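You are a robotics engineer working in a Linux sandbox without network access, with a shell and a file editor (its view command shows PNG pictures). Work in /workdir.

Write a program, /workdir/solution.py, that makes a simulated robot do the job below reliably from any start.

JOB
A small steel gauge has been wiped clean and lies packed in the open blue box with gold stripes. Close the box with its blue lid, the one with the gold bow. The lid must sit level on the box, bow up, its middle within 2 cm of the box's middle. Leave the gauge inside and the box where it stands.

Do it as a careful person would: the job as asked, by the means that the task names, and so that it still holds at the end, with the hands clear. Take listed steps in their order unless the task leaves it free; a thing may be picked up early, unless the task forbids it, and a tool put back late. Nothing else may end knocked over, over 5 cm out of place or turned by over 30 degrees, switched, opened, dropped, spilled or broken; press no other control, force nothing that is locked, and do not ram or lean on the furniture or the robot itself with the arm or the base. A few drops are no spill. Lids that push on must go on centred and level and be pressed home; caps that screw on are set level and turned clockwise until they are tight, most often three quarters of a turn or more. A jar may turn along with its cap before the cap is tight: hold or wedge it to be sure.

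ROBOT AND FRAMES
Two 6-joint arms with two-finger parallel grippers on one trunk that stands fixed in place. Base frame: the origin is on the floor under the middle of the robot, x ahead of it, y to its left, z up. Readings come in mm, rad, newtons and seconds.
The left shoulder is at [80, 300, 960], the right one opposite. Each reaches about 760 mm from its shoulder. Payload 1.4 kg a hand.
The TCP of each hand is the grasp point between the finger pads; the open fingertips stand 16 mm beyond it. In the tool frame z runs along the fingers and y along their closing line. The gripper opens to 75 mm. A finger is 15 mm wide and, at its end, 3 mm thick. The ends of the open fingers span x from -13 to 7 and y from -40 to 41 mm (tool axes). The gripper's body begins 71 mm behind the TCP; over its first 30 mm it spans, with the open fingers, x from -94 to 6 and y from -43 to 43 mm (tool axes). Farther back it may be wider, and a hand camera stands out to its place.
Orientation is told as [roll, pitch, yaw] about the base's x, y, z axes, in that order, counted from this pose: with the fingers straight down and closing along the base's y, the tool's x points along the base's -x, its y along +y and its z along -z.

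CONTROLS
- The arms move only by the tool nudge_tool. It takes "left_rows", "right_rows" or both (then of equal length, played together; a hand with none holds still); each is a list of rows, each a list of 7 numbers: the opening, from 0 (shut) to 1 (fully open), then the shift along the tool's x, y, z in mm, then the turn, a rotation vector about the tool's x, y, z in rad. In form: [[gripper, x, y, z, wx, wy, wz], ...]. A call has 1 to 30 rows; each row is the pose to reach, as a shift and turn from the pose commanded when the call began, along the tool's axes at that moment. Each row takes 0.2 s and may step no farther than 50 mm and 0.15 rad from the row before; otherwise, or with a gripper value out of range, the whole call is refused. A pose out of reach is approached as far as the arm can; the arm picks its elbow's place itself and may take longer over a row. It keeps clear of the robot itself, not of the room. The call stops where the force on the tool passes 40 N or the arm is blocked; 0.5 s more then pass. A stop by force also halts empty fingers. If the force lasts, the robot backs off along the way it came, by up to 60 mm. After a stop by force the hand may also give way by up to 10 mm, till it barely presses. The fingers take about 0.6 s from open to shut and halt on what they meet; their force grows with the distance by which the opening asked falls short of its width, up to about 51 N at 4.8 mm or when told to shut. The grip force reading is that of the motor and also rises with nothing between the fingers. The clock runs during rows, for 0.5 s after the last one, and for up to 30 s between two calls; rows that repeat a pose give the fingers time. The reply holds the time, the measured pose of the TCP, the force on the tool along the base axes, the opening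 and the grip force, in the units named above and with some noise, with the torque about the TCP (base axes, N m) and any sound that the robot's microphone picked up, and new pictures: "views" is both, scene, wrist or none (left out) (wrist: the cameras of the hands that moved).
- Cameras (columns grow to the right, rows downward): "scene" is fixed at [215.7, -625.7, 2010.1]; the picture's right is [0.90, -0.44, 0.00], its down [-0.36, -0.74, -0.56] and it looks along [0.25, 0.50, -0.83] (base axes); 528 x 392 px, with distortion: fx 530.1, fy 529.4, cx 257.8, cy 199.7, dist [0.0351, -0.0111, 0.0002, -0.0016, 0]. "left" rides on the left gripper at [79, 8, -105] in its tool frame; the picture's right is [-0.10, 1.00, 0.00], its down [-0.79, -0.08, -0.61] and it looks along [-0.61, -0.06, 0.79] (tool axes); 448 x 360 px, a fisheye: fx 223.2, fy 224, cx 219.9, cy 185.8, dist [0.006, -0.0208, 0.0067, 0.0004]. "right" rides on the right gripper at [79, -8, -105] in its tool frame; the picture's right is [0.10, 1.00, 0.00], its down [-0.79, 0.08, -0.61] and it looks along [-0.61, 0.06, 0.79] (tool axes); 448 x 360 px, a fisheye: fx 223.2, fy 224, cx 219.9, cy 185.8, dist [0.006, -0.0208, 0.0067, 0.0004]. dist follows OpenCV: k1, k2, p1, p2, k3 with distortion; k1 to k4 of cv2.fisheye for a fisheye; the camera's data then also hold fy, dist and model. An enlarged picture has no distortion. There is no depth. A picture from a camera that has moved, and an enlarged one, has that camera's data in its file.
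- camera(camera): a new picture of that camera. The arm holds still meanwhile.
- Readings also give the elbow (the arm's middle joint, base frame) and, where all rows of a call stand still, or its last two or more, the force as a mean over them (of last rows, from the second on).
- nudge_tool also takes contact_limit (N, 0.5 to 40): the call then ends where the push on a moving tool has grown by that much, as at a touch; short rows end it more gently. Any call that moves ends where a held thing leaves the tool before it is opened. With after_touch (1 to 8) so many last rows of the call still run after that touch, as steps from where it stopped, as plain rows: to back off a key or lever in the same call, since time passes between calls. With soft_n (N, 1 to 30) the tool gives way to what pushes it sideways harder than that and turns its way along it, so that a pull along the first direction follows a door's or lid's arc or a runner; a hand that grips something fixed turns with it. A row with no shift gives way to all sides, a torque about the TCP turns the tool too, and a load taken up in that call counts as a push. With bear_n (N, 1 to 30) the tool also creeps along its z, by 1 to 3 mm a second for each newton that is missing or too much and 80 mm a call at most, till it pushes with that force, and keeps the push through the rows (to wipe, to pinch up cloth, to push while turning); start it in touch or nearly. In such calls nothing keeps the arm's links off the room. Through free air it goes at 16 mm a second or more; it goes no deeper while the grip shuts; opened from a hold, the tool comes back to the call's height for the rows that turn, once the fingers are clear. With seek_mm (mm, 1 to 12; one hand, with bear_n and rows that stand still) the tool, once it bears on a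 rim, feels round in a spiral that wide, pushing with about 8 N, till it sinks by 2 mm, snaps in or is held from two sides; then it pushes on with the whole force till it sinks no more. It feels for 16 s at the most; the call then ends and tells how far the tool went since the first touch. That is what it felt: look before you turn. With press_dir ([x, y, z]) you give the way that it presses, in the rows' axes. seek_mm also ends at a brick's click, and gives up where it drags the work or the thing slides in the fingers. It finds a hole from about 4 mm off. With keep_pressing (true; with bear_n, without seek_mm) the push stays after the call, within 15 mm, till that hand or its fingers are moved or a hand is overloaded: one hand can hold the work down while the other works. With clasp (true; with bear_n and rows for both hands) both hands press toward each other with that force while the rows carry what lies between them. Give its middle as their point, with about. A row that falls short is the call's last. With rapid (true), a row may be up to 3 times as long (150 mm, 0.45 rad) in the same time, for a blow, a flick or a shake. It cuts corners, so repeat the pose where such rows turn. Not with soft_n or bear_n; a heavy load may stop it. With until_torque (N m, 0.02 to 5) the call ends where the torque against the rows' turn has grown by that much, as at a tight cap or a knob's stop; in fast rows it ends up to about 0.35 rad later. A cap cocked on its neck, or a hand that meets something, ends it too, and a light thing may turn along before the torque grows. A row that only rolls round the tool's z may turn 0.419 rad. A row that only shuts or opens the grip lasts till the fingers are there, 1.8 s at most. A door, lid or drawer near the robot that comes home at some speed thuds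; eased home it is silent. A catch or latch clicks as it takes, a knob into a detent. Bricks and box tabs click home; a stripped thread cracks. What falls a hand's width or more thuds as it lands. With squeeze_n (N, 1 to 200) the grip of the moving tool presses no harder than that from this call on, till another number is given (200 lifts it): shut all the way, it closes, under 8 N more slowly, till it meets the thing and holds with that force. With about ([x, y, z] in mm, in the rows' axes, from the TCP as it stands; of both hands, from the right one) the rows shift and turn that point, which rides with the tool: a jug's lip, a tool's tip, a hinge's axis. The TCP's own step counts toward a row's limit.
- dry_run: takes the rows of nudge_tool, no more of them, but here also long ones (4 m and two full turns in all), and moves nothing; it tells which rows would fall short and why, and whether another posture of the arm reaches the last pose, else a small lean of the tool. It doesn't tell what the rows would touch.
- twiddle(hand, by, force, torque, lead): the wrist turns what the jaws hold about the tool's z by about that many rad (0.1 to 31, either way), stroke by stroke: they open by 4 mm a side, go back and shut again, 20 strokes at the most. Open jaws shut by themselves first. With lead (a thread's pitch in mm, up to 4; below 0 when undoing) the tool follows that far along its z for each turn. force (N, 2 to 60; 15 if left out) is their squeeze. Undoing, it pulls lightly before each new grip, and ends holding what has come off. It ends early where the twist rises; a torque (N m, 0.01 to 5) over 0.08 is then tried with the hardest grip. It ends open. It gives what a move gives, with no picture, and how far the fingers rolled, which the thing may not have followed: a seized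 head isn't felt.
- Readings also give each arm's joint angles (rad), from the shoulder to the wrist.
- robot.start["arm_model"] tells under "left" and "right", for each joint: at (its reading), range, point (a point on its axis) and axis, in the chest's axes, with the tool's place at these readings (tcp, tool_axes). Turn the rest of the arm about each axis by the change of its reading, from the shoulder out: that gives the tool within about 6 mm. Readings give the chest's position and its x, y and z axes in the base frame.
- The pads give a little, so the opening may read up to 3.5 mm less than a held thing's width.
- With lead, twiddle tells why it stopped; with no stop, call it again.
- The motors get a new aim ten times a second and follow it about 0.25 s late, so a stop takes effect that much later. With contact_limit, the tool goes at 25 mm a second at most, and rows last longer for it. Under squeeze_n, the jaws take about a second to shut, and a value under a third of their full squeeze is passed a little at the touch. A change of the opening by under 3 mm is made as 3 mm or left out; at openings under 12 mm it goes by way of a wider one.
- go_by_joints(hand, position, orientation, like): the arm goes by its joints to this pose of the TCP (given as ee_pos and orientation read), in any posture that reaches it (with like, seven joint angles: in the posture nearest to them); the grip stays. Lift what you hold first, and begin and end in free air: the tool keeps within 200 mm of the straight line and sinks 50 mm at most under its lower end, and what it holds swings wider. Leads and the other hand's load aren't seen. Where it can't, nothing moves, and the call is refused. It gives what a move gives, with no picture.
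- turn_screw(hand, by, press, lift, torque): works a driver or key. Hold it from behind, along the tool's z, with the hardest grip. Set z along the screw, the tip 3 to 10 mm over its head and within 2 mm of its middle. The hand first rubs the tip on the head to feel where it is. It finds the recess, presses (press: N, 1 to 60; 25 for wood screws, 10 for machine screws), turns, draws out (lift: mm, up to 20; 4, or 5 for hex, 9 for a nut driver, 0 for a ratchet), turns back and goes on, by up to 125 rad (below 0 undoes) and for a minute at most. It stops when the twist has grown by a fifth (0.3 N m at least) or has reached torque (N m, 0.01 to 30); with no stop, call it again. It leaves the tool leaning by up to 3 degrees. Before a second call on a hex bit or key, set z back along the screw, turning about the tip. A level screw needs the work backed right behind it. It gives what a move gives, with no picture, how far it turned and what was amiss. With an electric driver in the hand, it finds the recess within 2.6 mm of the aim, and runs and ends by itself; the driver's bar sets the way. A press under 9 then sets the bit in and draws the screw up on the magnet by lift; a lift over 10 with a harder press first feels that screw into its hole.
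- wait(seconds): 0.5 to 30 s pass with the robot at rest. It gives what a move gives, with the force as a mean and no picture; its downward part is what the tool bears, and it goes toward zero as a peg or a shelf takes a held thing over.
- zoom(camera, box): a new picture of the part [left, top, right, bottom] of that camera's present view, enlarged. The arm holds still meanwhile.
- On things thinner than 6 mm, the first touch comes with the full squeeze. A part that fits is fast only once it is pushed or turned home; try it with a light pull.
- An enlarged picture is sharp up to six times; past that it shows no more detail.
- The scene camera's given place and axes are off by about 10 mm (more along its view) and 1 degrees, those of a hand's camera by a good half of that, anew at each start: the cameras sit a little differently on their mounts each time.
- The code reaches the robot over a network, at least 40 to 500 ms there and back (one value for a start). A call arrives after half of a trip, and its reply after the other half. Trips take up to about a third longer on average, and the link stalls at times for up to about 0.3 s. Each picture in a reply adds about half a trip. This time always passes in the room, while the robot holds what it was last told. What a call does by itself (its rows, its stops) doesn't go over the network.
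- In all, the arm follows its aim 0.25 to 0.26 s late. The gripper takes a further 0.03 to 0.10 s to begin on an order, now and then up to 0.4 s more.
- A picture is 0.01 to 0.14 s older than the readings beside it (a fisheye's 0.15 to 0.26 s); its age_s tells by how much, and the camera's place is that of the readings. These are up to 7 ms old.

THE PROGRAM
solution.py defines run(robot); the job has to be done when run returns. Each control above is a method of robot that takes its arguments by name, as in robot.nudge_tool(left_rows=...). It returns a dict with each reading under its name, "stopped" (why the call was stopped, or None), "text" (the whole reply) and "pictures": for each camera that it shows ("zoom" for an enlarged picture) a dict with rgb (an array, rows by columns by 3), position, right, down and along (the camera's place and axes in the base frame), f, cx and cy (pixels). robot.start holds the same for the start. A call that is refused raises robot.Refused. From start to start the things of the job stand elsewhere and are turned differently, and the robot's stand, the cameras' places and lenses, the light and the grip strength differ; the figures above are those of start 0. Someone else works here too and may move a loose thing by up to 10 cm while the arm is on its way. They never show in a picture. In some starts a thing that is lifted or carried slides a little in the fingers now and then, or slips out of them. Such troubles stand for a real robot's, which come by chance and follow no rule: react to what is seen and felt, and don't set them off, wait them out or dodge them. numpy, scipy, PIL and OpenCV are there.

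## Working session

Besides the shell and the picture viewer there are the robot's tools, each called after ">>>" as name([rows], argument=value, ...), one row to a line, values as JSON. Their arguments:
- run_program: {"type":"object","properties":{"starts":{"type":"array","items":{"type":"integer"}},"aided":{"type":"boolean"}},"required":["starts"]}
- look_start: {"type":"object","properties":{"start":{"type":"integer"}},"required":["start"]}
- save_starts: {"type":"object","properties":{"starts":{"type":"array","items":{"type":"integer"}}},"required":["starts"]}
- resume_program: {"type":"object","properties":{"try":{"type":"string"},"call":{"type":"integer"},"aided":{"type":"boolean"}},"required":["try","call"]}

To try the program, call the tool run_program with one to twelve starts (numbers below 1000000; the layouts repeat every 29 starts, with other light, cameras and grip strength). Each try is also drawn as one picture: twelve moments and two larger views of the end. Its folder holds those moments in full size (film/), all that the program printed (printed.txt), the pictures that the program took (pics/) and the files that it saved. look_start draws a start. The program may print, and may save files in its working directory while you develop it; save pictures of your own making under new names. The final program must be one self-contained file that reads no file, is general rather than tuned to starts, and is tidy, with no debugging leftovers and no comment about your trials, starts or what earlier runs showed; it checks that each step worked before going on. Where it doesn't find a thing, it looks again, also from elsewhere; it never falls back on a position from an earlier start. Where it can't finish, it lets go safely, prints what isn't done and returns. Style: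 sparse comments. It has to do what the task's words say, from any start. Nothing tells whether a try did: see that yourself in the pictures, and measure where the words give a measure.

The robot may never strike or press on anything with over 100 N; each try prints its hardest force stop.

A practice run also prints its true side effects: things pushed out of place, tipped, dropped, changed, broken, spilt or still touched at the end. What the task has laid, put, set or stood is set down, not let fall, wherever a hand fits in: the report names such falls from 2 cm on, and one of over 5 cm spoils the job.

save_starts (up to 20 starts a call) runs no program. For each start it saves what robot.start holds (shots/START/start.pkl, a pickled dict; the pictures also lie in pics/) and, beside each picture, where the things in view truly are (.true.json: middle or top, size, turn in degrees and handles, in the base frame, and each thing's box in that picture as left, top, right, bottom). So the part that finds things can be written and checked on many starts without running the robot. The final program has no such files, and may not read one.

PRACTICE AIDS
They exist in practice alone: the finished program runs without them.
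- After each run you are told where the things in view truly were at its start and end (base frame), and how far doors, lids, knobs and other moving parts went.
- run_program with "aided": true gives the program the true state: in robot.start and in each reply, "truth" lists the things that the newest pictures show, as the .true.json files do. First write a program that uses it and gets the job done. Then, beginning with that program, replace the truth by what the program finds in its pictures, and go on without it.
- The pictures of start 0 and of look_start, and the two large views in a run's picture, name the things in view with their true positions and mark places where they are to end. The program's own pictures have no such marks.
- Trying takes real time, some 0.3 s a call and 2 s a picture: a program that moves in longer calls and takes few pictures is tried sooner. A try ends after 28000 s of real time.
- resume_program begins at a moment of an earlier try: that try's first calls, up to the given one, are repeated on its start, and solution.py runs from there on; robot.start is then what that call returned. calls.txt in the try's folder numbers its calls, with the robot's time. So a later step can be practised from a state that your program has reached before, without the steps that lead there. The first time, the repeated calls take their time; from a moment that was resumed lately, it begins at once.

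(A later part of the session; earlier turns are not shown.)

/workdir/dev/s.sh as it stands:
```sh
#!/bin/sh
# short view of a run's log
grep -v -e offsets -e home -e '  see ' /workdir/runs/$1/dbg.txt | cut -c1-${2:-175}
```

```bash
cd /workdir; cat src/e_job.py
```

```text
# ---------------------------------------------------------------- the job

WORKPLACE, WORKPLACE_REACH = (600, 0), (220, 420)
NUDGED = np.array([3, 3, 0, 0, 0, .03])
LOOSE = np.array([5, 5, 5, .1, .1, .1])
DIP = rad(3.5)


class Job:
    def __init__(self, robot):
        readings = dict(robot.start)
        self.arms = [Arm(robot, name, readings) for name in ("left", "right")]
        self.scene = SceneCamera(robot)
        self.world = World(robot, [self.scene, *self.arms])
        self.plan = self.holder = self.grasp = None

    @property
    def lid(self):
        return self.holder.pose @ inv(self.grasp) if self.holder else self.world.pose[LID]

    @property
    def box(self):
        return self.world.pose[BOX]

    def wake(self):
        for arm in self.arms:
            DBG('calibrate', arm.calibrate(arm.picture), arm.mount[:3, 3])
            arm.move(raised(arm.pose, 110), Planner.rest(arm), pace=40)

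    def park(self):
        for arm in self.arms:
            if np.linalg.norm(between(arm.pose, Planner.rest(arm))[:3]) > 50:
                arm.move(*self.plan.route(arm, Planner.rest(arm), self.lid), pace=35)

    def locate(self, shape, views):
        world = self.world
        if shape in world.pose:
            world.loosen(shape, NUDGED)
            if sum(world.follow(camera, view, shape) for camera, view in views.items()):
                return True
        for camera, view in views.items():
            if world.search(camera, view, shape, (*WORKPLACE, shape.rest), WORKPLACE_REACH):
                for other in views:
                    if other is not camera:
                        world.follow(other, views[other], shape)
                return True
        return False

    def survey(self):
        DBG('survey')
        views = {camera: self.world.shoot(camera) for camera in self.world.cameras}
        if not all([self.locate(shape, views) for shape in (LID, BOX)]):
            raise Trouble("box and lid are not both in sight")
        self.plan = Planner(self.world, self.arms)
        STATE(self)

    def closed(self):
        lid = inv(self.box) @ self.lid
        return np.hypot(*lid[:2, 3]) < 10 and lid[2, 3] < SEATED + 6 and lean_of(lid) < rad(3)

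    def take(self, pick):
        arm, world = pick.arm, self.world
        world.pose[LID] = pick.lid
        DBG('take', arm.name, f'cost {pick.cost:.2f} lean {np.degrees(np.arccos(-pick.grasp[2,2])):.0f} skew {np.degrees(pick.skew):.0f}')
        arm.move(*self.plan.route(arm, approach(pick, self.lid)[0], self.lid))
        for stage, above, tolerance in ((1, 0, [5, 5, 5, .05, .05, .05]), (2, 3, [3, 3, 2.5, .03, .03, .04]), (2, 0, [4, 4, 3.5, .04, .04, .05])):
            world.loosen(LID, NUDGED)
            if not world.follow(arm, world.shoot(arm), LID, 0.6):
                raise Trouble("the lid is no longer where it was")
            goal = approach(pick, self.lid)[stage]
            if above:
                arm.nudge(raised(goal, above))
            arm.home_in(goal, tolerance)
        STATE(self)
        arm.grip(0.0, squeeze_n=25)
        DBG('shut', arm.width)
        self.holder, self.grasp = arm, pick.grasp
        self.check_hold()
        arm.nudge(raised(arm.pose, LIFT))
        self.check_hold()

    def check_hold(self):
        """Measures how the lid lies in the hand; returns the picture."""
        arm = self.holder
        view = self.world.shoot(arm)
        self.world.hang(arm, self.lid, LOOSE)
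        if not 8 < arm.width < 28 or not self.world.follow(arm, view, LID, 0.6):
            raise Trouble("the lid is not in the hand")
        self.grasp = inv(self.world.pose[LID]) @ arm.pose
        DBG('  grasp', self.grasp[:3, 3], Rotation.from_matrix(self.grasp[:3, :3] @ FINGERS_DOWN).as_euler('ZYX', degrees=True), arm.width)
        return view

    def sight(self, cameras):
        """Looks closely at box and lid; tells how often each was seen."""
        seen = {BOX: 0, LID: 0}
        for camera in cameras:
            middle = (self.lid[:3, 3] + self.box[:3, 3]) / 2
            view = self.world.shoot(camera, middle - 25 * UP, 110 + np.linalg.norm(middle - self.box[:3, 3]))
            for shape in seen:
                seen[shape] += self.world.follow(camera, view, shape, 0.5)
        return seen

    def measure(self):
        """Sights the held lid and the box together."""
        arm, world = self.holder, self.world
        world.loosen(BOX, NUDGED / 3)
        seen = world.follow(arm, self.check_hold(), BOX) + self.sight([self.plan.helper, self.scene])[BOX]
        self.grasp = inv(world.pose[LID]) @ arm.pose
        if not seen and not self.locate(BOX, {camera: world.shoot(camera) for camera in world.cameras}):
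            raise Trouble("the box is out of sight")
        STATE(self)

    def bring(self, lid):
        hand = lid @ self.grasp
        self.holder.nudge(hand, pace=15)
        self.holder.home_in(hand, [6, 6, 5, .03, .03, .05], 2)

    def carry(self):
        for _ in range(5):
            self.measure()
            cost, way = self.plan.carry(self.lid, self.grasp)
            DBG('carry', cost, [desc(T) for T in way])
            if cost == np.inf:
                break
            self.bring(way[0])
            if len(way) == 1:
                return
        raise Trouble("no way to carry the lid to the box")

    def poised(self, height, out, dip):
        """The lid this high over the box, its corner toward the two hands dipped and shifted outward."""
        quarters = np.round(yaw_of(inv(self.box) @ self.lid) / (np.pi / 2))
        seat = self.box @ upright(0, 0, 0, quarters * np.pi / 2)
        side = np.sign(apply(inv(seat), self.plan.helper.base)[1])
        return seat @ frame((-out, side * out, height), turn([-side * dip, -dip, 0]))

    def put_on(self):
        arm, plan = self.holder, self.plan
        self.carry()
        plan.helper.move(*plan.route(plan.helper, plan.watch(), None))
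        for tries in range(14):
            self.measure()
            goal = self.poised(17, 3.5, DIP)
            error = np.abs(between(self.lid, goal))
            DBG('  align', between(self.lid, goal) * DEG)
            if error[:2].max() > 40:
                self.carry()
            elif error[:2].max() + BOX.half * error[5] > 2 + 0.15 * tries or error[2] > 7 or error[3:5].max() > rad(1.5):
                arm.home_in(goal @ self.grasp, [.8, .8, 4, .012, .012, .007], 5)
            elif self.slide_on():
                return
        raise Trouble("the lid does not go on")

    def slide_on(self):
        """Hooks the dipped corner over the box's, draws it in and lowers the lid level; lifts it again if it catches."""
        arm, start = self.holder, self.holder.pose
        for height, out, dip in ((2, 3.5, DIP), (2, -2, DIP), (-12, -1, 0)):
            arm.home_in(self.poised(height, out, dip) @ self.grasp, [1.5, 1.5, 3, .025, .025, .015], 3, pace=4)
            DBG('  hook', desc(inv(self.box) @ self.lid), arm.readings[arm.name + '_force'])
        self.measure()
        lid = inv(self.box) @ self.lid
        if apply(lid, LID_RIM)[:, 2].max() > -2 or np.abs(lid[:2, 3]).max() > 5:
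            arm.nudge(raised(arm.pose, 25))
            arm.nudge(start)
            return False
        arm.nudge(self.poised(SEATED - 2, 0, 0) @ self.grasp, pace=4)
        DBG('  down', desc(inv(self.box) @ self.lid), arm.readings[arm.name + '_force'])
        return True

    def set_aside(self, pick, stop):
        way = self.plan.shift(self.lid, stop, pick.arm, pick.grasp)
        if not way:
            raise Trouble("no way to carry the lid past the box")
        for lid in way:
            pick.arm.nudge(lid @ pick.grasp, pace=15)
        self.check_hold()
        pick.arm.home_in(raised(pick.arm.pose, TABLE - lowest(self.lid)), [8, 8, 3, .1, .1, .1], 3)

    def let_go(self):
        arm = self.holder
        self.world.put(LID, self.lid, LOOSE)
        self.holder = None
        arm.grip(1.0)
        arm.move(backed(arm.pose, 10, 35), backed(arm.pose, 70, 70), pace=15)

    def advance(self):
        """Takes the lid to the box, or first to a place from which it can be taken there."""
        direct, staged = self.plan.closing(self.lid), self.plan.staging(self.lid)
        if direct and (not staged or direct.cost < staged[0].cost + 0.5):
            self.take(direct)
            self.put_on()
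            self.let_go()
            DBG('inspect', self.sight(self.world.cameras).values())
            STATE(self)
        elif staged:
            self.take(staged[0])
            self.set_aside(*staged)
            self.let_go()
        else:
            raise Trouble("no hand can take the lid where it lies")


def run(robot):
    job = Job(robot)
    job.wake()
    for _ in range(4):
        try:
            job.survey()
            if job.closed():
                print("The box is closed.")
                return
            job.advance()
        except Trouble as trouble:
            DBG('TROUBLE', trouble)
            print(trouble)
            if job.holder:
                job.let_go()
        job.park()
```

```bash
cd /workdir; dev/s.sh 013_start13 190; ls runs/013_start13 runs/013_start13/film
```

```text
calibrate True [  83.2   10.1 -108.4]
calibrate True [  75.4  -12.6 -105.1]
survey
    search scene lid 0.89 [630.8 -54.9 908.5] yaw 35.9 up [-0.1 -0.7]
    search scene box 0.71 [685.8 140.4 995.4] yaw -1.0 up [-0.7 -0.5]
  t=6 box [684.1 144.8 997.1] yaw -0.9 up [-0.  0.] | lid [633.9 -64.5 900.2] yaw 35.5 up [ 0. -0.] | rel [ -47.  -210.   -96.9] yaw 36.4 up [ 0. -0.]
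     truth ([676.0, 150.0, 948.0], 90.0, 0) ([629.0, -59.0, 926.0], -144.0, 0)
take right cost 0.39 lean 54 skew 0
  t=22 box [680.1 143.6 997.1] yaw -1.0 up [-0.  0.] | lid [627.2 -65.7 900.2] yaw 35.2 up [ 0. -0.] | rel [ -49.2 -210.2  -96.9] yaw 36.2 up [ 0.  -0.1]
     truth ([676.0, 150.0, 948.0], 90.0, 0) ([629.0, -59.0, 926.0], -144.0, 0)
shut 17.3
  grasp [-0.5  0.2 49.9] [  6.5 -54.3  -0.5] 17.3
  grasp [-0.4  0.1 49.8] [  7.1 -54.4  -0.5] 17.3
  grasp [-0.4  0.  49.8] [  7.2 -54.5  -0.5] 17.3
survey
  t=40 box [678.6 144.2 997.3] yaw -0.9 up [-0.  0.] | lid [584.1 -24.4 900.9] yaw -5.3 up [0. 0.] | rel [ -92.  -170.   -96.4] yaw -4.4 up [0. 0.]
     truth ([676.0, 150.0, 948.0], 90.0, 0) ([584.0, -19.0, 926.0], 175.0, 0)
take left cost 0.70 lean 61 skew 0
  t=58 box [678.4 144.4 997.3] yaw -0.9 up [-0.  0.] | lid [583.2 -21.2 900.9] yaw -5.1 up [0.3 0.2] | rel [ -92.7 -167.   -96.4] yaw -4.2 up [0.3 0.2]
     truth ([676.0, 150.0, 948.0], 90.0, 0) ([584.0, -19.0, 926.0], 175.0, 0)
shut 17.3
  grasp [-15.5  -1.7  43.8] [  6.1 -62.4  -0.3] 17.3
  grasp [-15.5  -1.6  43.8] [  5.8 -61.9  -0.1] 17.3
  grasp [-15.3  -1.6  43.6] [  5.8 -61.6   0. ] 17.3
#23    miss right box 0.09 -3.10
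  t=64 box [678.  143.9 997.4] yaw -1.5 up [-0.  0.] | lid [579.8 -20.  912.1] yaw -5.4 up [ 1.9 -1.2] | rel [ -94.1 -166.4  -85.3] yaw -4.0 up [ 2.  -1.1]
     truth ([676.0, 150.0, 948.0], 90.0, 0) ([582.0, -16.0, 938.0], 175.0, 2)
carry 0.4027088726167117 ['[ 558.5   -3.6 1027.4] yaw -5.4 up [ 0. -0.]', '[ 678.   143.9 1027.4] yaw -1.5 up [-0.  0.]']
  grasp [-14.3  -2.1  42.5] [  5.9 -60.8   0.2] 17.3
  t=71 box [676.2 145.4 997.5] yaw -0.9 up [-0. -0.] | lid [ 562.2   -3.3 1023.6] yaw -5.3 up [ 0.2 -0.1] | rel [-111.8 -150.3   26.2] yaw -4.4 up [ 0.2 -0.1]
     truth ([676.0, 150.0, 948.0], 90.0, 0) ([563.0, 0.0, 1049.0], 175.0, 0)
carry 0.3832032417436658 ['[ 676.2  145.4 1027.5] yaw -0.9 up [-0. -0.]']
  grasp [-14.   -1.6  42.4] [  5.8 -60.8   0.3] 17.3
  t=82 box [675.1 146.8 997.5] yaw -0.5 up [-0.  0.] | lid [ 672.4  142.7 1031.4] yaw -0.8 up [-0.2  0.5] | rel [-2.7 -4.2 33.9] yaw -0.4 up [-0.2  0.5]
     truth ([676.0, 150.0, 948.0], 90.0, 0) ([673.0, 146.0, 1057.0], 179.0, 1)
  align [ -0.8   0.7 -16.9   4.   -3.4   0.4]
  grasp [-13.9  -1.8  42. ] [  3.6 -60.8   0.8] 17.3
  t=88 box [675.2 146.3 997.5] yaw -0.5 up [-0.  0.] | lid [ 670.8  145.9 1009.2] yaw -0.7 up [-1.9 -3.1] | rel [-4.4 -0.5 11.8] yaw -0.1 up [-1.8 -3.1]
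     truth ([676.0, 150.0, 948.0], 90.0, 0) ([671.0, 148.0, 1035.0], 179.0, 4)
  align [ 0.9 -3.   5.2  0.4 -1.7  0.1]
  grasp [-14.1  -2.1  42.6] [  5.6 -61.6   1.7] 17.3
  t=94 box [675.5 146.6 997.5] yaw -0.6 up [-0.  0.] | lid [ 672.2  143.8 1013.5] yaw -0.8 up [-3.5 -3.6] | rel [-3.3 -2.8 16. ] yaw -0.1 up [-3.5 -3.7]
     truth ([676.0, 150.0, 948.0], 90.0, 0) ([671.0, 145.0, 1039.0], 179.0, 5)
  align [-0.2 -0.7  1.  -0.2 -0.   0.1]
  hook [-4.2 -3.   2.8] yaw -0.2 up [-3.4 -3.7] [6.8, -2.5, 1.7]
  hook [3.2 2.  9.7] yaw 0.1 up [-4.2 -3.1] [-5.6, 1.3, -1.8]
  hook [ 5.2 -0.3 -2.5] yaw -0.1 up [-1.5  0.4] [-5.6, 1.0, 0.9]
  grasp [-13.8  -2.5  42.4] [  7.  -63.4   2.1] 17.3
  t=108 box [675.3 147.3 997.5] yaw -0.5 up [-0.  0.] | lid [678.5 144.4 996.8] yaw -1.5 up [0.1 0.5] | rel [ 3.2 -2.9 -0.7] yaw -0.9 up [0.1 0.5]
     truth ([676.0, 150.0, 948.0], 90.0, 0) ([679.0, 147.0, 1023.0], 179.0, 0)
  grasp [-16.5  -2.2  46.1] [  7.4 -68.    0.6] 17.3
  t=114 box [673.4 146.6 997.5] yaw -1.8 up [-0.  0.] | lid [672.2 146.1 996.1] yaw -1.6 up [ 1.3 -2.9] | rel [-1.1 -0.6 -1.4] yaw 0.1 up [ 1.4 -2.8]
     truth ([674.0, 150.0, 948.0], 89.0, 0) ([673.0, 148.0, 1022.0], 179.0, 3)
  align [-2.5 -2.9 18.4  0.5 -4.9 -0.3]
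  grasp [-13.7  -2.1  42.5] [  7.9 -64.6   1.2] 17.3
  t=119 box [672.2 146.8 997.5] yaw -2.0 up [-0.  0.] | lid [ 669.4  144.3 1012. ] yaw -2.0 up [-3.1 -3.7] | rel [-2.7 -2.6 14.5] yaw -0.0 up [-2.9 -3.9]
     truth ([673.0, 150.0, 948.0], 88.0, 0) ([669.0, 145.0, 1038.0], 178.0, 5)
  align [-0.9 -0.9  2.5 -0.4 -0.6  0. ]
  hook [-4.7 -2.3  4.5] yaw 0.1 up [-3.5 -3.6] [5.7, -2.4, 1.2]
  hook [2.2 1.6 5. ] yaw -0.0 up [-4.  -3.3] [-2.1, -0.1, 0.6]
  hook [ 5.1  1.3 -6.1] yaw 0.0 up [-1.3 -0. ] [-2.3, 0.1, 2.1]
  grasp [-13.3  -2.1  41.1] [  9.9 -67.3  -1.8] 17.3
  t=132 box [672.7 146.9 997.5] yaw -2.7 up [-0.  0.] | lid [673.3 146.4 992.7] yaw -2.5 up [ 2.5 -0.9] | rel [ 0.6 -0.4 -4.8] yaw 0.1 up [ 2.5 -0.8]
     truth ([674.0, 150.0, 948.0], 88.0, 0) ([675.0, 148.0, 1019.0], 178.0, 2)
  grasp [-13.3  -2.2  41.3] [  9.3 -68.2  -1.1] 17.3
#79    miss scene box 0.46 -0.48
  t=138 box [667.6 147.2 997.5] yaw -2.6 up [-0.  0.] | lid [670.  146.9 998.2] yaw -2.4 up [ 2.8 -3.6] | rel [ 2.3 -0.1  0.7] yaw 0.2 up [ 3.  -3.4]
     truth ([667.0, 149.0, 948.0], 88.0, 0) ([672.0, 148.0, 1024.0], 178.0, 5)
  align [-6.  -3.1 16.3 -0.2 -6.4 -0.4]
  grasp [-13.6  -2.2  41.8] [ 10.1 -68.8  -1.7] 17.3
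  t=145 box [666.  147.1 997.5] yaw -2.3 up [-0.  0.] | lid [ 663.1  144.5 1013.8] yaw -2.7 up [-3.6 -3.7] | rel [-2.8 -2.7 16.3] yaw -0.4 up [-3.5 -3.9]
     truth ([667.0, 149.0, 948.0], 88.0, 0) ([662.0, 145.0, 1040.0], 177.0, 5)
  align [-0.7 -0.8  0.7 -0.4 -0.   0.4]
  hook [-4.  -3.5  2.8] yaw -0.1 up [-3.8 -3.3] [3.5, -0.9, 0.6]
  hook [2.2 1.2 1.7] yaw 0.2 up [-3.4 -3.4] [-5.9, 1.7, -1.9]
  hook [ 4.   1.6 -3.3] yaw 0.2 up [-1.1  0. ] [-3.3, 0.8, 1.7]
  grasp [-13.5  -2.3  41.7] [ 11.7 -70.8  -2.9] 17.3
  t=159 box [666.6 147.4 997.5] yaw -2.9 up [-0.  0.] | lid [667.8 146.4 995.7] yaw -2.6 up [ 0.6 -0. ] | rel [ 1.2 -0.9 -1.9] yaw 0.2 up [ 0.6 -0. ]
     truth ([668.0, 150.0, 948.0], 88.0, 0) ([669.0, 148.0, 1022.0], 178.0, 0)
  grasp [-13.7  -2.5  40.6] [  4.5 -71.7   2.2] 17.3
  t=165 box [662.9 146.7 997.5] yaw -3.0 up [-0.  0.] | lid [664.6 145.6 999.8] yaw -3.1 up [ 0.8 -2.5] | rel [ 1.8 -1.1  2.3] yaw -0.0 up [ 0.9 -2.5]
     truth ([663.0, 149.0, 948.0], 87.0, 0) ([666.0, 146.0, 1025.0], 177.0, 3)
  align [-5.4 -2.1 14.7  0.8 -4.5 -0.1]
  grasp [-13.2  -2.4  42. ] [ 12.9 -72.5  -1.9] 17.3
  t=172 box [662.2 146.4 997.5] yaw -3.1 up [-0.  0.] | lid [ 659.2  144.3 1013.6] yaw -3.2 up [-3.3 -3.7] | rel [-2.9 -2.3 16.1] yaw -0.1 up [-3.1 -3.9]
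     truth ([663.0, 149.0, 948.0], 87.0, 0) ([658.0, 144.0, 1039.0], 177.0, 5)
  align [-0.7 -1.2  0.9 -0.5 -0.4  0.1]
  hook [-4.4 -2.6  3.8] yaw -0.1 up [-3.9 -3.5] [3.8, -1.6, -0.3]
  hook [1.9 0.9 2.7] yaw -0.0 up [-3.7 -3.3] [-6.0, 1.9, -1.2]
  hook [ 4.6  1.9 -2.8] yaw 0.0 up [-1.3  0.2] [-2.4, 0.0, 1.9]
#105    miss left lid 0.52 -0.10
TROUBLE the lid is not in the hand
survey
#107    miss left lid 0.41 -0.89
#108    miss right lid 0.36 -1.25
  t=196 box [663.8 146.6 997.8] yaw -3.6 up [-0.  0.] | lid [666.  152.1 988.1] yaw -5.2 up [1.1 4.1] | rel [ 1.9  5.6 -9.7] yaw -1.6 up [0.8 4.1]
     truth ([665.0, 149.0, 948.0], 87.0, 0) ([666.0, 145.0, 1010.0], 177.0, 9)
take left cost 0.26 lean 61 skew 0
#112    miss left lid 0.25 -0.56
TROUBLE the lid is no longer where it was
survey
#114    miss left lid 0.41 -0.96
#115    miss right lid 0.28 -2.69
  t=206 box [664.1 146.5 997.8] yaw -3.6 up [-0.  0.] | lid [664.8 152.2 988. ] yaw -4.7 up [1.8 4.4] | rel [ 0.3  5.7 -9.8] yaw -1.2 up [1.5 4.4]
     truth ([665.0, 149.0, 948.0], 87.0, 0) ([666.0, 145.0, 1010.0], 177.0, 9)
TROUBLE no hand can take the lid where it lies
runs/013_start13:
calls.txt
dbg.txt
film
film.png
pics
printed.txt
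rec.pkl
solution.py

runs/013_start13/film:
00_0s.png
01_15s.png
02_34s.png
03_49s.png
04_71s.png
05_87s.png
06_99s.png
07_119s.png
08_143s.png
09_167s.png
10_196s.png
11_207s.png
```

```bash
cd /workdir; dev/s.sh 013_start20 190; echo ------; dev/s.sh 013_start7 190
```

```text
calibrate True [  77.7    9.  -101.6]
calibrate True [  77.3   -7.1 -100.7]
survey
    search scene lid 0.77 [ 614.4 -242.5  877.2] yaw 120.5 up [ 0.3 -1.2]
    search scene box 0.73 [646.   89.7 975.4] yaw 0.3 up [-0.5  0.4]
  t=6 box [634.1 102.3 996.9] yaw 0.2 up [-0.  0.] | lid [ 612.4 -236.6  899.5] yaw 120.1 up [ 0. -0.] | rel [ -23.1 -338.8  -97.4] yaw 119.9 up [ 0. -0.]
     truth ([634.0, 100.0, 948.0], 90.0, 0) ([611.0, -238.0, 926.0], -60.0, 0)
take right cost 0.37 lean 54 skew 15
  t=26 box [633.3 102.  996.9] yaw 0.2 up [-0.  0.] | lid [ 607.5 -236.8  899.7] yaw -60.7 up [ 0. -0.] | rel [ -26.8 -338.8  -97.2] yaw -60.8 up [ 0. -0.]
     truth ([634.0, 100.0, 948.0], 90.0, 0) ([611.0, -238.0, 926.0], -60.0, 0)
shut 16.8
  grasp [-3.2 -0.6 44.1] [  6.7 -53.7  -0. ] 16.8
  grasp [-3.  -0.6 44.1] [  6.7 -53.6   0.1] 16.8
  grasp [-3.3 -0.3 44. ] [  6.8 -53.5  -0. ] 16.8
survey
  t=50 box [632.9 103.5 996.9] yaw 0.3 up [-0.  0.] | lid [568.1 -71.1 900.3] yaw -15.3 up [ 0.4 -0.1] | rel [ -65.8 -174.2  -96.6] yaw -15.6 up [ 0.4 -0.1]
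     truth ([634.0, 100.0, 948.0], 90.0, 0) ([569.0, -74.0, 926.0], -15.0, 0)
take left cost 0.18 lean 61 skew 0
  t=69 box [632.2 104.2 997. ] yaw 0.3 up [-0.  0.] | lid [566.8 -67.9 900.3] yaw -15.1 up [ 0.3 -0. ] | rel [ -66.5 -171.7  -96.7] yaw -15.4 up [ 0.3 -0. ]
     truth ([634.0, 100.0, 948.0], 90.0, 0) ([569.0, -74.0, 926.0], -15.0, 0)
shut 17.2
  grasp [-4.1 -0.2 47.2] [  7.1 -60.8  -0.5] 17.2
  grasp [-4.2 -0.2 47.6] [  7.3 -61.1  -0.5] 17.2
  grasp [-4.3 -0.2 47.7] [  7.3 -61.2  -0.5] 17.2
#23    miss right box 0.03 -0.77
  t=76 box [630.7 104.9 997. ] yaw 0.2 up [-0.  0.] | lid [565.1 -68.8 915.2] yaw -16.0 up [ 0.9 -0.9] | rel [ -66.3 -173.4  -81.8] yaw -16.2 up [ 1.  -0.9]
     truth ([634.0, 100.0, 948.0], 90.0, 0) ([568.0, -73.0, 941.0], -16.0, 1)
carry 0.1499168811836528 ['[ 532.7  -51.4 1027. ] yaw -16.0 up [ 0. -0.]', '[ 630.7  104.9 1027. ] yaw 0.2 up [-0.  0.]']
  grasp [-3.8 -0.5 47.1] [  7.4 -60.9  -0.7] 17.2
#28    miss left box 0.36 0.30
  t=86 box [630.9 104.8 997. ] yaw 0.2 up [-0.  0.] | lid [ 533.8  -50.5 1029.6] yaw -15.9 up [-0.6  0.3] | rel [ -97.7 -155.    32.6] yaw -16.1 up [-0.6  0.3]
     truth ([634.0, 100.0, 948.0], 90.0, 0) ([536.0, -54.0, 1054.0], -16.0, 0)
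carry 0.17230592990910099 ['[ 630.9  104.8 1027. ] yaw 0.2 up [-0.  0.]']
  grasp [-3.5 -0.6 46.7] [  7.5 -60.3  -0.6] 17.2
#34    miss left box 0.00 -0.00
  t=98 box [629.9 104.  997. ] yaw 0.3 up [-0.  0.] | lid [ 629.1  101.6 1031.4] yaw -0.1 up [-0.5  0. ] | rel [-0.8 -2.4 34.4] yaw -0.4 up [-0.5  0. ]
     truth ([634.0, 100.0, 948.0], 90.0, 0) ([633.0, 97.0, 1058.0], 0.0, 0)
  align [ -2.7  -1.1 -17.4   3.5  -3.    0.4]
  grasp [-3.7 -0.6 47.1] [  7.6 -60.5  -0.6] 17.2
#43    miss scene box 0.43 0.24
  t=106 box [629.7 103.8 996.9] yaw 0.1 up [-0. -0.] | lid [ 626.9  102.8 1009.1] yaw 0.3 up [-3.1 -3.5] | rel [-2.8 -1.  12.1] yaw 0.2 up [-3.1 -3.5]
     truth ([634.0, 100.0, 948.0], 90.0, 0) ([630.0, 97.0, 1035.0], 0.0, 4)
  align [-0.7 -2.5  4.9  0.  -0.4 -0.2]
  grasp [-3.6 -0.7 47. ] [  7.6 -60.4  -0.6] 17.2
  t=112 box [629.9 103.7 996.9] yaw 0.2 up [-0. -0.] | lid [ 627.   100.7 1014.7] yaw 0.2 up [-3.5 -3.3] | rel [-3.  -3.  17.8] yaw 0.0 up [-3.5 -3.2]
     truth ([634.0, 100.0, 948.0], 90.0, 0) ([629.0, 95.0, 1041.0], 0.0, 5)
  align [-0.5 -0.5 -0.8  0.3  0.  -0. ]
  hook [-4.  -3.6  4.6] yaw 0.2 up [-3.8 -3.5] [2.4, -0.6, 0.3]
  hook [2.6 1.6 3.2] yaw -0.0 up [-3.7 -3.4] [-2.6, 0.7, -1.7]
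  hook [ 3.3  0.7 -9.2] yaw 0.1 up [-0.3  0.4] [1.4, -0.6, 3.0]
  grasp [-4.  -0.5 46.8] [ 10.8 -64.2  -4.2] 17.2
#55    miss scene box 0.38 0.23
  t=130 box [630.  103.9 996.9] yaw 0.1 up [-0. -0.] | lid [628.9 103.7 987.2] yaw 0.0 up [ 3.3 -0.7] | rel [-1.1 -0.2 -9.7] yaw -0.0 up [ 3.3 -0.7]
     truth ([634.0, 100.0, 948.0], 90.0, 0) ([635.0, 99.0, 1016.0], 0.0, 3)
  down [  3.3  -0.4 -29.2] yaw 0.4 up [0.2 0.3] [4.2, -3.3, 4.6]
#57    miss scene box 0.11 -0.19
#59    miss left box 0.00 -0.00
inspect dict_values([1, 3])
  t=141 box [630.7 104.  996.9] yaw 0.2 up [-0. -0.] | lid [634.1 103.  969.9] yaw 0.7 up [0.  0.1] | rel [  3.4  -1.  -27. ] yaw 0.5 up [0.  0.1]
     truth ([637.0, 99.0, 948.0], 91.0, 0) ([638.0, 99.0, 997.0], 1.0, 0)
survey
#65    miss right lid 0.33 -0.73
#66    miss scene box 0.30 0.06
  t=151 box [632.9 102.6 996.9] yaw 0.9 up [-0. -0.] | lid [635.4 102.5 969.9] yaw 0.8 up [0. 0.] | rel [  2.5  -0.2 -27. ] yaw -0.0 up [0. 0.]
     truth ([637.0, 99.0, 948.0], 91.0, 0) ([638.0, 99.0, 997.0], 1.0, 0)
------
calibrate True [  80.4   12.8 -105.9]
calibrate True [  75.2   -9.  -107.9]
survey
    search scene lid 0.92 [ 636.  -153.7  905.6] yaw 120.2 up [-1.4  0.5]
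    search scene box 0.76 [657.7 150.1 997.7] yaw -0.3 up [ 0.2 -0.4]
  t=6 box [652.5 151.4 996.8] yaw 0.1 up [-0. -0.] | lid [ 615.2 -154.5  900.2] yaw 121.0 up [-0.  0.] | rel [ -37.5 -305.9  -96.6] yaw 120.9 up [-0.  0.]
     truth ([644.0, 150.0, 948.0], 90.0, 0) ([608.0, -155.0, 926.0], -59.0, 0)
take right cost 0.47 lean 61 skew 15
  t=23 box [653.9 151.2 996.7] yaw 0.0 up [-0. -0.] | lid [ 615.2 -154.8  900.3] yaw -60.4 up [-0. -0.] | rel [ -38.8 -306.   -96.4] yaw -60.4 up [ 0. -0.]
     truth ([644.0, 150.0, 948.0], 90.0, 0) ([608.0, -155.0, 926.0], -59.0, 0)
shut 16.7
  grasp [-4.8 -0.8 42.5] [  5.4 -60.5   1. ] 16.7
  grasp [-4.6 -0.8 42.2] [  5.2 -60.1   1.1] 16.7
  grasp [-4.3 -0.9 41.8] [  5.  -59.7   1.2] 16.7
survey
  t=44 box [652.5 152.6 996.8] yaw 0.2 up [-0.  0.] | lid [573.  -20.8 900.3] yaw -4.2 up [-0.2  0.1] | rel [ -80.1 -173.1  -96.6] yaw -4.4 up [-0.1  0.1]
     truth ([644.0, 150.0, 948.0], 90.0, 0) ([565.0, -22.0, 926.0], -4.0, 0)
take left cost 0.14 lean 61 skew 0
  t=61 box [651.2 153.8 997. ] yaw 0.1 up [-0.  0.] | lid [568.8 -16.8 900.4] yaw -3.4 up [-0.2  0.2] | rel [ -82.8 -170.4  -96.6] yaw -3.5 up [-0.2  0.2]
     truth ([644.0, 150.0, 948.0], 90.0, 0) ([565.0, -22.0, 926.0], -4.0, 0)
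shut 17.2
  grasp [-4.5 -0.7 47.9] [  8.1 -61.6  -0.5] 17.2
  grasp [-4.4 -0.5 47.7] [  8.1 -61.3  -0.4] 17.2
  grasp [-4.4 -0.5 47.6] [  8.1 -61.2  -0.4] 17.2
#23    miss right box 0.17 0.16
  t=68 box [648.8 155.5 997.1] yaw -0.0 up [-0.  0.] | lid [569.5 -17.1 916.6] yaw -5.9 up [ 0.6 -0.6] | rel [ -79.2 -172.6  -80.6] yaw -5.9 up [ 0.6 -0.6]
     truth ([644.0, 150.0, 948.0], 90.0, 0) ([565.0, -22.0, 942.0], -6.0, 1)
carry 0.08988402700960665 ['[ 548.6    0.2 1027.1] yaw -5.9 up [ 0. -0.]', '[ 648.8  155.5 1027.1] yaw -0.0 up [-0.  0.]']
  grasp [-3.8 -0.9 47. ] [  7.9 -60.9  -0.3] 17.2
#30    miss right lid 0.30 -2.32
  t=75 box [648.8 156.3 997. ] yaw 0.3 up [-0.  0.] | lid [ 548.1    0.5 1029.2] yaw -6.0 up [-0.2 -0. ] | rel [-101.6 -155.2   32.2] yaw -6.3 up [-0.2 -0. ]
     truth ([644.0, 150.0, 948.0], 90.0, 0) ([544.0, -4.0, 1054.0], -6.0, 0)
carry 0.10889371980557601 ['[ 648.8  156.3 1027. ] yaw 0.3 up [-0.  0.]']
  grasp [-4.  -0.9 47.3] [  8.1 -61.1  -0.5] 17.2
  t=88 box [646.2 157.9 997. ] yaw 0.4 up [-0.  0.] | lid [ 647.6  157.8 1028.6] yaw 0.7 up [ 0.3 -0. ] | rel [ 1.5 -0.1 31.5] yaw 0.3 up [ 0.4 -0. ]
     truth ([644.0, 150.0, 948.0], 90.0, 0) ([646.0, 150.0, 1055.0], 0.0, 1)
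  align [ -4.9  -3.4 -14.5   3.5  -3.8  -0.3]
  grasp [-4.  -1.  47.5] [  7.2 -61.2   0.7] 17.4
  t=95 box [646.3 157.9 997. ] yaw 0.4 up [-0.  0.] | lid [ 643.4  157.7 1011.2] yaw 0.7 up [-3.2 -3.5] | rel [-2.9 -0.2 14.2] yaw 0.3 up [-3.2 -3.5]
     truth ([644.0, 150.0, 948.0], 90.0, 0) ([640.0, 148.0, 1037.0], 0.0, 5)
  align [-0.5 -3.3  2.8  0.  -0.3 -0.3]
  grasp [-3.9 -1.  47.2] [  7.2 -60.9   0.7] 17.2
  t=101 box [646.2 158.1 997. ] yaw 0.4 up [-0.  0.] | lid [ 642.9  154.9 1013. ] yaw 0.6 up [-3.5 -3.5] | rel [-3.4 -3.1 16. ] yaw 0.1 up [-3.5 -3.5]
     truth ([644.0, 150.0, 948.0], 90.0, 0) ([639.0, 145.0, 1039.0], 0.0, 5)
  align [-0.1 -0.4  1.   0.   0.1 -0.1]
  hook [-3.1 -4.2  4.6] yaw 0.0 up [-3.7 -3.4] [5.5, -2.2, 1.7]
  hook [2.4 1.5 7.6] yaw -0.2 up [-4.1 -3.3] [-5.5, 1.5, -2.2]
  hook [ 5.8  0.6 -2.8] yaw -0.0 up [-1.6  0.3] [1.3, -1.0, 3.8]
  grasp [-4.1 -0.9 47.1] [  7.7 -62.8  -0.6] 17.2
  t=116 box [646.4 158.2 997. ] yaw 0.5 up [-0.  0.] | lid [650.3 156.4 996.5] yaw 0.5 up [-0.   0.2] | rel [ 3.9 -1.8 -0.5] yaw 0.1 up [0.  0.2]
     truth ([644.0, 150.0, 948.0], 90.0, 0) ([648.0, 148.0, 1023.0], 0.0, 0)
  grasp [-4.  -0.9 46.9] [  8.3 -62.7  -0.8] 17.2
  t=123 box [642.8 159.  997. ] yaw 0.6 up [-0.  0.] | lid [642.5 158.4 996.3] yaw 0.9 up [ 0.4 -3.6] | rel [-0.3 -0.6 -0.8] yaw 0.3 up [ 0.4 -3.7]
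     truth ([640.0, 151.0, 948.0], 90.0, 0) ([641.0, 149.0, 1022.0], 0.0, 4)
  align [-3.2 -3.  17.8 -0.1 -3.9 -0.4]
  grasp [-4.1 -0.9 47.2] [  8.3 -62.9  -1.1] 17.2
  t=128 box [642.4 159.4 997. ] yaw 0.6 up [-0.  0.] | lid [ 639.5  155.9 1011.8] yaw 0.8 up [-3.  -3.9] | rel [-3.  -3.4 14.7] yaw 0.2 up [-3.  -3.8]
     truth ([640.0, 151.0, 948.0], 90.0, 0) ([636.0, 146.0, 1038.0], 0.0, 5)
  align [-0.6 -0.1  2.3 -0.3 -0.5 -0.2]
  hook [-3.3 -3.7  4.4] yaw 0.2 up [-3.5 -3.7] [5.2, -1.4, 1.3]
  hook [2.  2.5 5.7] yaw -0.0 up [-4.  -3.3] [-1.5, -0.8, -1.0]
  hook [  1.5   2.  -10.9] yaw 0.4 up [-0.2 -0. ] [-7.8, 2.4, -2.8]
  grasp [-0.3 -0.7 50.6] [  8.9 -60.   -0.2] 17.1
  t=140 box [642.3 159.1 997.1] yaw 0.1 up [-0.  0.] | lid [642.2 158.8 983.3] yaw -0.2 up [-2.9 -0.2] | rel [ -0.1  -0.3 -13.7] yaw -0.3 up [-2.9 -0.2]
     truth ([640.0, 151.0, 948.0], 90.0, 0) ([639.0, 150.0, 1010.0], -1.0, 3)
  down [ -0.   -1.3 -26. ] yaw -0.2 up [-0.5  0.1] [-6.2, 3.1, -1.9]
inspect dict_values([3, 3])
  t=150 box [641.8 159.  997.1] yaw 0.3 up [-0.  0.] | lid [641.9 157.8 970.9] yaw -0.1 up [-0.   0.1] | rel [  0.1  -1.2 -26.2] yaw -0.3 up [0. 0.]
     truth ([640.0, 150.0, 948.0], 90.0, 0) ([640.0, 149.0, 997.0], -1.0, 0)
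survey
#83    miss right lid 0.31 -0.78
  t=158 box [640.9 159.6 997.3] yaw 0.2 up [-0.  0.] | lid [640.9 158.5 971.1] yaw 0.0 up [0.1 0. ] | rel [  0.   -1.1 -26.2] yaw -0.1 up [0.1 0. ]
     truth ([640.0, 150.0, 948.0], 90.0, 0) ([640.0, 149.0, 997.0], -1.0, 0)
```

```bash
cd /workdir; for r in 012_start13; do grep -v -e offsets -e '  see ' runs/$r/dbg.txt | sed -n '/align/,$p' | cut -c1-170 | head -120; done; diff <(sed -n '/def put_on/,/def set_aside/p' runs/012_start13/solution.py) /dev/null
```

```text
  align [  3.3   4.1 -21.2   0.5  -0.3  -0. ]
      home [  3.1   3.7 -21.3   0.5  -0.3  -0. ] lag [ 2.4  1.8 -0.1  0.2 -0.1 -0.2]
      home [-0.9  2.2  8.2 -0.3 -1.5  0.1] lag [ 0.9  3.4 11.3 -0.2 -1.5 -0.1]
      home [ 0.6 -1.   3.  -0.1 -0.5 -0. ] lag [ 1.7  2.1 13.  -0.3 -1.8 -0.1]
      home [ 0.3 -0.7  1.9 -0.2 -0.1  0.1] lag [ 1.9  1.6 14.5 -0.5 -1.8 -0. ]
      home [-0.5 -0.8  0.7 -0.1  0.   0.1] lag [ 1.3  0.9 14.9 -0.5 -1.8  0.1]
      home [-1.2  0.  -3.9  0.1  0.6  0.3] lag [ 0.2  1.  10.9 -0.4 -1.2  0.4]
  grasp [-14.1  -2.   44.9] [  5.5 -60.3   0.7] 17.3
  t=90 box [675.5 145.8 997.1] yaw 179.0 up [-0.1  0. ] | lid [ 675.8  147.2 1011.9] yaw -1.1 up [-0.8  0.2] | rel [-0.3 -1.4 14.8] yaw 179.9 up [ 0.7 -0.2]
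     truth ([676.0, 150.0, 948.0], 90.0, 0) ([676.0, 151.0, 1038.0], 179.0, 1)
  align [-0.3 -1.4 -4.8  0.2  0.7  0.1]
      home [ 0.2 -1.6 -4.6  0.2  0.7  0.1] lag [ 0.4 -0.3  6.2 -0.3 -1.   0.1]
      home [ 0.8  0.2 -5.3  0.2  0.7  0.2] lag [ 1.2  0.2  1.6 -0.2 -0.4  0.4]
      home [ 0.5  0.4 -5.4  0.2  0.6  0.2] lag [ 1.5  0.6 -3.1 -0.1  0.1  0.6]
      home [ 0.1 -0.2  1.   0.  -0.1 -0.2] lag [ 1.5  0.3 -1.3 -0.  -0.2  0.4]
  grasp [-13.7  -2.2  44.4] [  5.5 -59.8   0.8] 17.3
  t=96 box [675.3 146.  997.1] yaw 179.0 up [-0.1  0. ] | lid [ 675.8  148.7 1006.5] yaw -0.6 up [ 0.1 -0. ] | rel [-0.5 -2.6  9.4] yaw -179.6 up [-0.1  0. ]
     truth ([676.0, 150.0, 948.0], 90.0, 0) ([676.0, 152.0, 1033.0], 180.0, 0)
  align [-0.5 -2.6  0.6 -0.  -0.1 -0.4]
      home [-0.6 -2.5  0.6 -0.  -0.1 -0.4] lag [ 1.5  0.3 -1.3 -0.  -0.2  0.4]
      home [-0.8 -1.6  2.2 -0.1 -0.1 -0.4] lag [ 0.8 -0.9  0.8 -0.1 -0.3  0. ]
      home [-0.2 -1.7 -0.  -0.1 -0.1 -0.4] lag [ 0.7 -2.4  0.5 -0.2 -0.4 -0.3]
      home [-0.5 -0.2  0.  -0.1  0.1 -0.1] lag [ 0.2 -2.4  0.4 -0.3 -0.3 -0.3]
      home [-0.2 -0.2  2.8 -0.1 -0.3 -0.1] lag [ 0.1 -2.6  3.2 -0.4 -0.6 -0.4]
  grasp [-14.2  -2.1  45.1] [  5.7 -60.7   0.7] 17.3
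  t=103 box [675.7 145.8 997.1] yaw 178.9 up [-0.1  0. ] | lid [ 675.8  147.2 1004. ] yaw -0.9 up [ 0.3 -0.1] | rel [-0.1 -1.5  6.9] yaw -179.8 up [-0.4  0.1]
     truth ([676.0, 150.0, 948.0], 90.0, 0) ([676.0, 151.0, 1031.0], 179.0, 0)
  align [-0.1 -1.5  3.1 -0.1 -0.4 -0.2]
      home [-0.4 -1.3  3.  -0.1 -0.4 -0.2] lag [ 0.1 -2.6  3.2 -0.4 -0.6 -0.4]
      home [-0.7 -0.4  5.7 -0.  -0.3 -0.1] lag [-0.6 -2.8  8.4 -0.4 -0.9 -0.5]
      home [-0.1 -0.7  0.4  0.1 -0.1  0. ] lag [-0.6 -3.5  8.  -0.3 -0.9 -0.5]
      home [-0.   0.6  0.2 -0.1 -0.1  0.1] lag [-0.6 -2.8  8.1 -0.4 -1.  -0.4]
      home [ 0.1  0.7  0.2 -0.1 -0.1  0.1] lag [-0.5 -2.2  8.2 -0.4 -1.1 -0.3]
      home [ 0.1  0.6  3.5 -0.  -0.1  0.1] lag [-0.5 -1.7 11.6 -0.4 -1.2 -0.2]
  grasp [-14.2  -2.   45.1] [  5.8 -60.7   0.6] 17.3
  t=112 box [675.6 146.  997.1] yaw 178.8 up [-0.1  0. ] | lid [ 675.3  145.1 1004.3] yaw -1.3 up [ 0.2 -0. ] | rel [0.3 1.  7.2] yaw 179.8 up [-0.3  0. ]
     truth ([676.0, 150.0, 948.0], 90.0, 0) ([676.0, 149.0, 1031.0], 179.0, 0)
  align [ 0.3  1.   2.8 -0.  -0.3  0.2]
  down [7.4, -1.8, 3.1]
  grasp [-14.5  -2.1  45.4] [  6.4 -61.1   0.3] 17.3
  t=117 box [676.4 145.9 997.1] yaw 178.6 up [-0.1  0. ] | lid [676.4 145.3 996.4] yaw -1.4 up [-0.5  0. ] | rel [ 0.1  0.6 -0.7] yaw -180.0 up [0.4 0. ]
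     truth ([677.0, 150.0, 948.0], 90.0, 0) ([676.0, 149.0, 1023.0], 179.0, 1)
  grasp [-14.3  -2.   45.2] [  6.5 -61.    0.2] 17.3
  t=121 box [676.3 146.6 997.1] yaw 178.9 up [-0.1  0. ] | lid [ 672.5  146.9 1013.6] yaw -1.3 up [-0.2 -0. ] | rel [ 3.8 -0.3 16.5] yaw 179.7 up [0.1 0. ]
     truth ([677.0, 150.0, 948.0], 90.0, 0) ([673.0, 150.0, 1040.0], 179.0, 1)
  align [ 3.8 -0.4 -6.5 -0.   0.1  0.3]
      home [ 3.8 -0.4 -6.5 -0.   0.1  0.3] lag [ 2.  -3.3 -1.2 -0.1  0.2 -0.2]
      home [ 1.6  0.3  1.1 -0.2 -0.5  0.2] lag [ 3.  -2.9  0.9 -0.3 -0.4  0. ]
      home [-2.   0.4 -1.3 -0.   0.2  0.1] lag [ 0.7 -2.7 -0.6 -0.3 -0.1  0.1]
      home [-0.6  1.6  4.6  0.1 -0.5 -0.1] lag [ 0.4 -1.2  4.2 -0.2 -0.6 -0. ]
      home [-0.8  0.7  6.6 -0.  -0.6 -0.1] lag [-0.3 -0.7 10.1 -0.2 -1.2 -0.1]
      home [-0.4  0.8  6.3 -0.1 -0.6  0.1] lag [-0.6  0.  15.4 -0.3 -1.7  0. ]
  grasp [-14.3  -1.8  44.7] [  6.9 -61.9  -0.6] 17.3
  t=131 box [676.4 146.3 997.1] yaw 178.8 up [-0.1  0. ] | lid [ 674.5  145.  1003.8] yaw -3.0 up [ 2.  -0.1] | rel [1.9 1.4 6.7] yaw 178.1 up [-2.1  0.1]
     truth ([677.0, 150.0, 948.0], 90.0, 0) ([676.0, 148.0, 1030.0], 177.0, 2)
  align [ 1.9  1.4  3.3 -0.1 -2.1  1.9]
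      home [ 0.3  1.   2.8 -0.1 -2.1  1.9] lag [-0.6  0.2 15.9 -0.4 -1.8  0. ]
      home [ 0.6 -1.7 -2.6 -0.3 -0.2  0.4] lag [-0.  -1.6 12.9 -0.7 -1.8  0.1]
      home [ 0.2 -0.5  0.8  0.2  0.   0.1] lag [ 0.1 -1.8 14.  -0.4 -1.7  0.2]
  grasp [-13.9  -2.2  45.2] [  8.8 -62.8   0.3] 17.3
  t=136 box [676.4 146.4 997.1] yaw 178.7 up [-0.1  0. ] | lid [ 676.5  147.7 1006.7] yaw -1.4 up [-0.2  0.2] | rel [-0.1 -1.3  9.6] yaw 180.0 up [ 0.1 -0.2]
     truth ([677.0, 150.0, 948.0], 90.0, 0) ([676.0, 151.0, 1033.0], 179.0, 1)
  align [-0.1 -1.3  0.4  0.2  0.1  0. ]
  down [6.8, -2.3, 2.6]
  grasp [-21.4  -1.6  53.5] [ 14.6 -73.2  -6.1] 17.3
  t=141 box [676.9 146.1 997.1] yaw 178.7 up [-0.1  0. ] | lid [679.5 146.2 998.4] yaw -1.2 up [-0.3  0.4] | rel [-2.5 -0.2  1.3] yaw -179.9 up [ 0.2 -0.4]
     truth ([677.0, 150.0, 948.0], 90.0, 0) ([679.0, 151.0, 1024.0], 179.0, 1)
  grasp [-20.8  -1.9  53. ] [ 14.5 -72.7  -5.8] 17.3
  t=145 box [677.5 145.8 997.2] yaw 178.7 up [-0.1  0. ] | lid [ 673.4  147.6 1015. ] yaw -1.5 up [1.5 0. ] | rel [ 4.1 -1.7 17.8] yaw 179.8 up [-1.6 -0.1]
     truth ([677.0, 150.0, 948.0], 90.0, 0) ([673.0, 152.0, 1042.0], 179.0, 0)
  align [ 4.1 -1.8 -7.8  0.  -1.6  0.2]
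      home [ 2.8 -1.9 -8.2  0.  -1.6  0.2] lag [ 1.6 -3.3 -3.8 -0.1  0.6 -0.2]
      home [ 0.6  0.9  5.2  0.1 -1.5  0.3] lag [ 1.8 -2.1  2.6  0.  -0.7  0.1]
      home [-1.2  0.4  5.9  0.1 -0.7 -0.1] lag [ 0.6 -1.9  7.8  0.1 -1.2 -0. ]
      home [-1.  -0.1  5.4 -0.3 -0.7  0. ] lag [-0.2 -2.1 12.3 -0.3 -1.8 -0. ]
      home [-1.2 -0.2 -1.  -0.   0.4 -0.1] lag [-1.3 -2.2 10.5 -0.2 -1.3 -0.1]
      home [-0.3  0.3  0.1 -0.1  0.1 -0. ] lag [-1.5 -1.9 10.8 -0.4 -1.2 -0.1]
  grasp [-19.9  -2.1  52.2] [ 13.  -71.7  -4.6] 17.3
  t=154 box [677.8 145.2 997.3] yaw 178.6 up [-0.1  0. ] | lid [ 679.1  147.  1006.4] yaw -1.4 up [-0.6 -0.1] | rel [-1.3 -1.8  9.1] yaw -179.9 up [0.6 0.1]
     truth ([677.0, 150.0, 948.0], 90.0, 0) ([677.0, 152.0, 1033.0], 179.0, 1)
  align [-1.3 -1.8  0.9 -0.1  0.6 -0.1]
  down [6.6, -2.3, 3.0]
  grasp [-14.3  -2.   44.5] [  9.5 -65.5  -2.4] 17.3
  t=160 box [677.7 144.8 997.3] yaw 178.5 up [-0.1  0. ] | lid [679.7 146.5 997.3] yaw -1.2 up [-0.2 -0.1] | rel [-1.9 -1.7  0. ] yaw -179.7 up [0.1 0.2]
     truth ([677.0, 150.0, 948.0], 90.0, 0) ([678.0, 151.0, 1023.0], 179.0, 1)
  grasp [-13.2  -2.3  44.1] [ 11.1 -65.2  -1.7] 17.3
  t=165 box [677.8 145.3 997.3] yaw 178.7 up [-0.1  0. ] | lid [ 671.6  148.6 1006. ] yaw -1.7 up [ 2.1 -0.5] | rel [ 6.3 -3.2  8.7] yaw 179.7 up [-2.2  0.5]
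     truth ([677.0, 150.0, 948.0], 90.0, 0) ([671.0, 152.0, 1033.0], 179.0, 2)
  align [ 6.2 -3.3  1.3 -0.5 -2.2  0.3]
      home [ 4.4 -3.   0.8 -0.5 -2.2  0.3] lag [ 1.3 -2.5  5.1 -0.3 -0.3 -0.1]
      home [ 0.6 -0.8 -2.7  0.  -0.8  0.4] lag [ 1.4 -2.8  2.3 -0.2 -0.7  0.2]
      home [-0.4  0.6  1.  -0.  -0.1  0. ] lag [ 0.8 -2.1  3.7 -0.2 -0.7  0.2]
      home [-0.4  0.5  1.  -0.  -0.1  0. ] lag [ 0.4 -1.6  4.5 -0.3 -0.8  0.2]
      home [-0.3  0.6  1.1 -0.  -0.1  0. ] lag [ 0.2 -1.1  5.5 -0.3 -0.8  0.2]
      home [-0.2  0.2  1.4 -0.  -0.2  0. ] lag [ 0.  -1.   6.7 -0.3 -1.   0.2]
  grasp [-13.   -2.3  43.9] [ 10.8 -64.9  -1.5] 17.3
  t=174 box [677.7 145.1 997.3] yaw 178.6 up [-0.1  0. ] | lid [ 678.1  144.6 1005.5] yaw -1.5 up [-0.1 -0.1] | rel [-0.4  0.5  8.2] yaw 179.9 up [0.  0.1]
     truth ([677.0, 150.0, 948.0], 90.0, 0) ([677.0, 149.0, 1032.0], 179.0, 1)
  align [-0.4  0.5  1.7 -0.1  0.   0. ]
  down [4.1, -1.5, 0.5]
  grasp [-13.6  -2.2  43.6] [ 11.  -66.1  -1.7] 17.3
  t=179 box [678.6 144.6 997.3] yaw 178.0 up [-0.1  0. ] | lid [678.  145.4 989.4] yaw -1.6 up [-0.2 -0.2] | rel [ 0.6 -0.7 -7.9] yaw -179.6 up [0.1 0.2]
     truth ([678.0, 149.0, 948.0], 89.0, 0) ([677.0, 150.0, 1016.0], 179.0, 1)
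  down [3.8, -1.6, 2.9]
inspect dict_values([3, 3])
  t=188 box [678.7 144.5 997.4] yaw 177.9 up [-0.1  0. ] | lid [678.7 144.6 971.1] yaw -1.4 up [ 0.3 -0.1] | rel [ -0.   -0.1 -26.3] yaw -179.3 up [-0.4  0.1]
     truth ([678.0, 150.0, 948.0], 89.0, 0) ([678.0, 149.0, 997.0], 179.0, 0)
survey
#137    miss right lid 0.38 -0.10
  t=197 box [678.3 144.9 997.5] yaw 177.5 up [-0.1  0. ] | lid [678.3 145.3 971.2] yaw -1.2 up [ 0.4 -0.1] | rel [  0.1  -0.4 -26.3] yaw -178.8 up [-0.5  0.1]
     truth ([678.0, 150.0, 948.0], 89.0, 0) ([678.0, 149.0, 997.0], 179.0, 0)
1,34d0
<     def put_on(self):
<         arm, plan = self.holder, self.plan
<         self.carry()
<         plan.helper.move(*plan.route(plan.helper, plan.watch(), None))
<         for tries in range(14):
<             self.measure()
<             quarters = np.round(yaw_of(inv(self.box) @ self.lid) / (np.pi / 2))
<             goal = self.box @ upright(0, 0, HOVER, quarters * np.pi / 2)
<             error = between(self.lid, goal)
<             DBG('  align', error * DEG)
<             if np.abs(error[:2]).max() > 40:
<                 self.carry()
<             elif (np.abs(error[:2]).max() + BOX.half * abs(error[5]) > 1.2 + 0.1 * tries
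<                   or lean_of(self.lid) > rad(1.5) or abs(error[2]) > 6):
<                 arm.home_in(goal @ self.grasp, [.5, .5, 3, .01, .01, .005], 6)
<             elif self.slide_on():
<                 return
<         raise Trouble("the lid does not go on")
< 
<     def slide_on(self):
<         """Lowers the aligned lid; lifts it again if its rim does not pass the box's all round."""
<         arm, start = self.holder, self.holder.pose
<         arm.nudge(raised(start, self.box[2, 3] - 12 - self.lid[2, 3]), pace=4)
<         DBG('  down', arm.readings[arm.name + '_force'])
<         self.measure()
<         lid = inv(self.box) @ self.lid
<         if apply(lid, LID_RIM)[:, 2].max() > -2 or np.abs(lid[:2, 3]).max() > 5:
<             arm.nudge(raised(start, 5))
<             return False
<         arm.nudge(raised(arm.pose, SEATED - 3 - lid[2, 3]), pace=4)
<         DBG('  down', arm.readings[arm.name + '_force'])
<         return True
< 
<     def set_aside(self, pick, stop):
```

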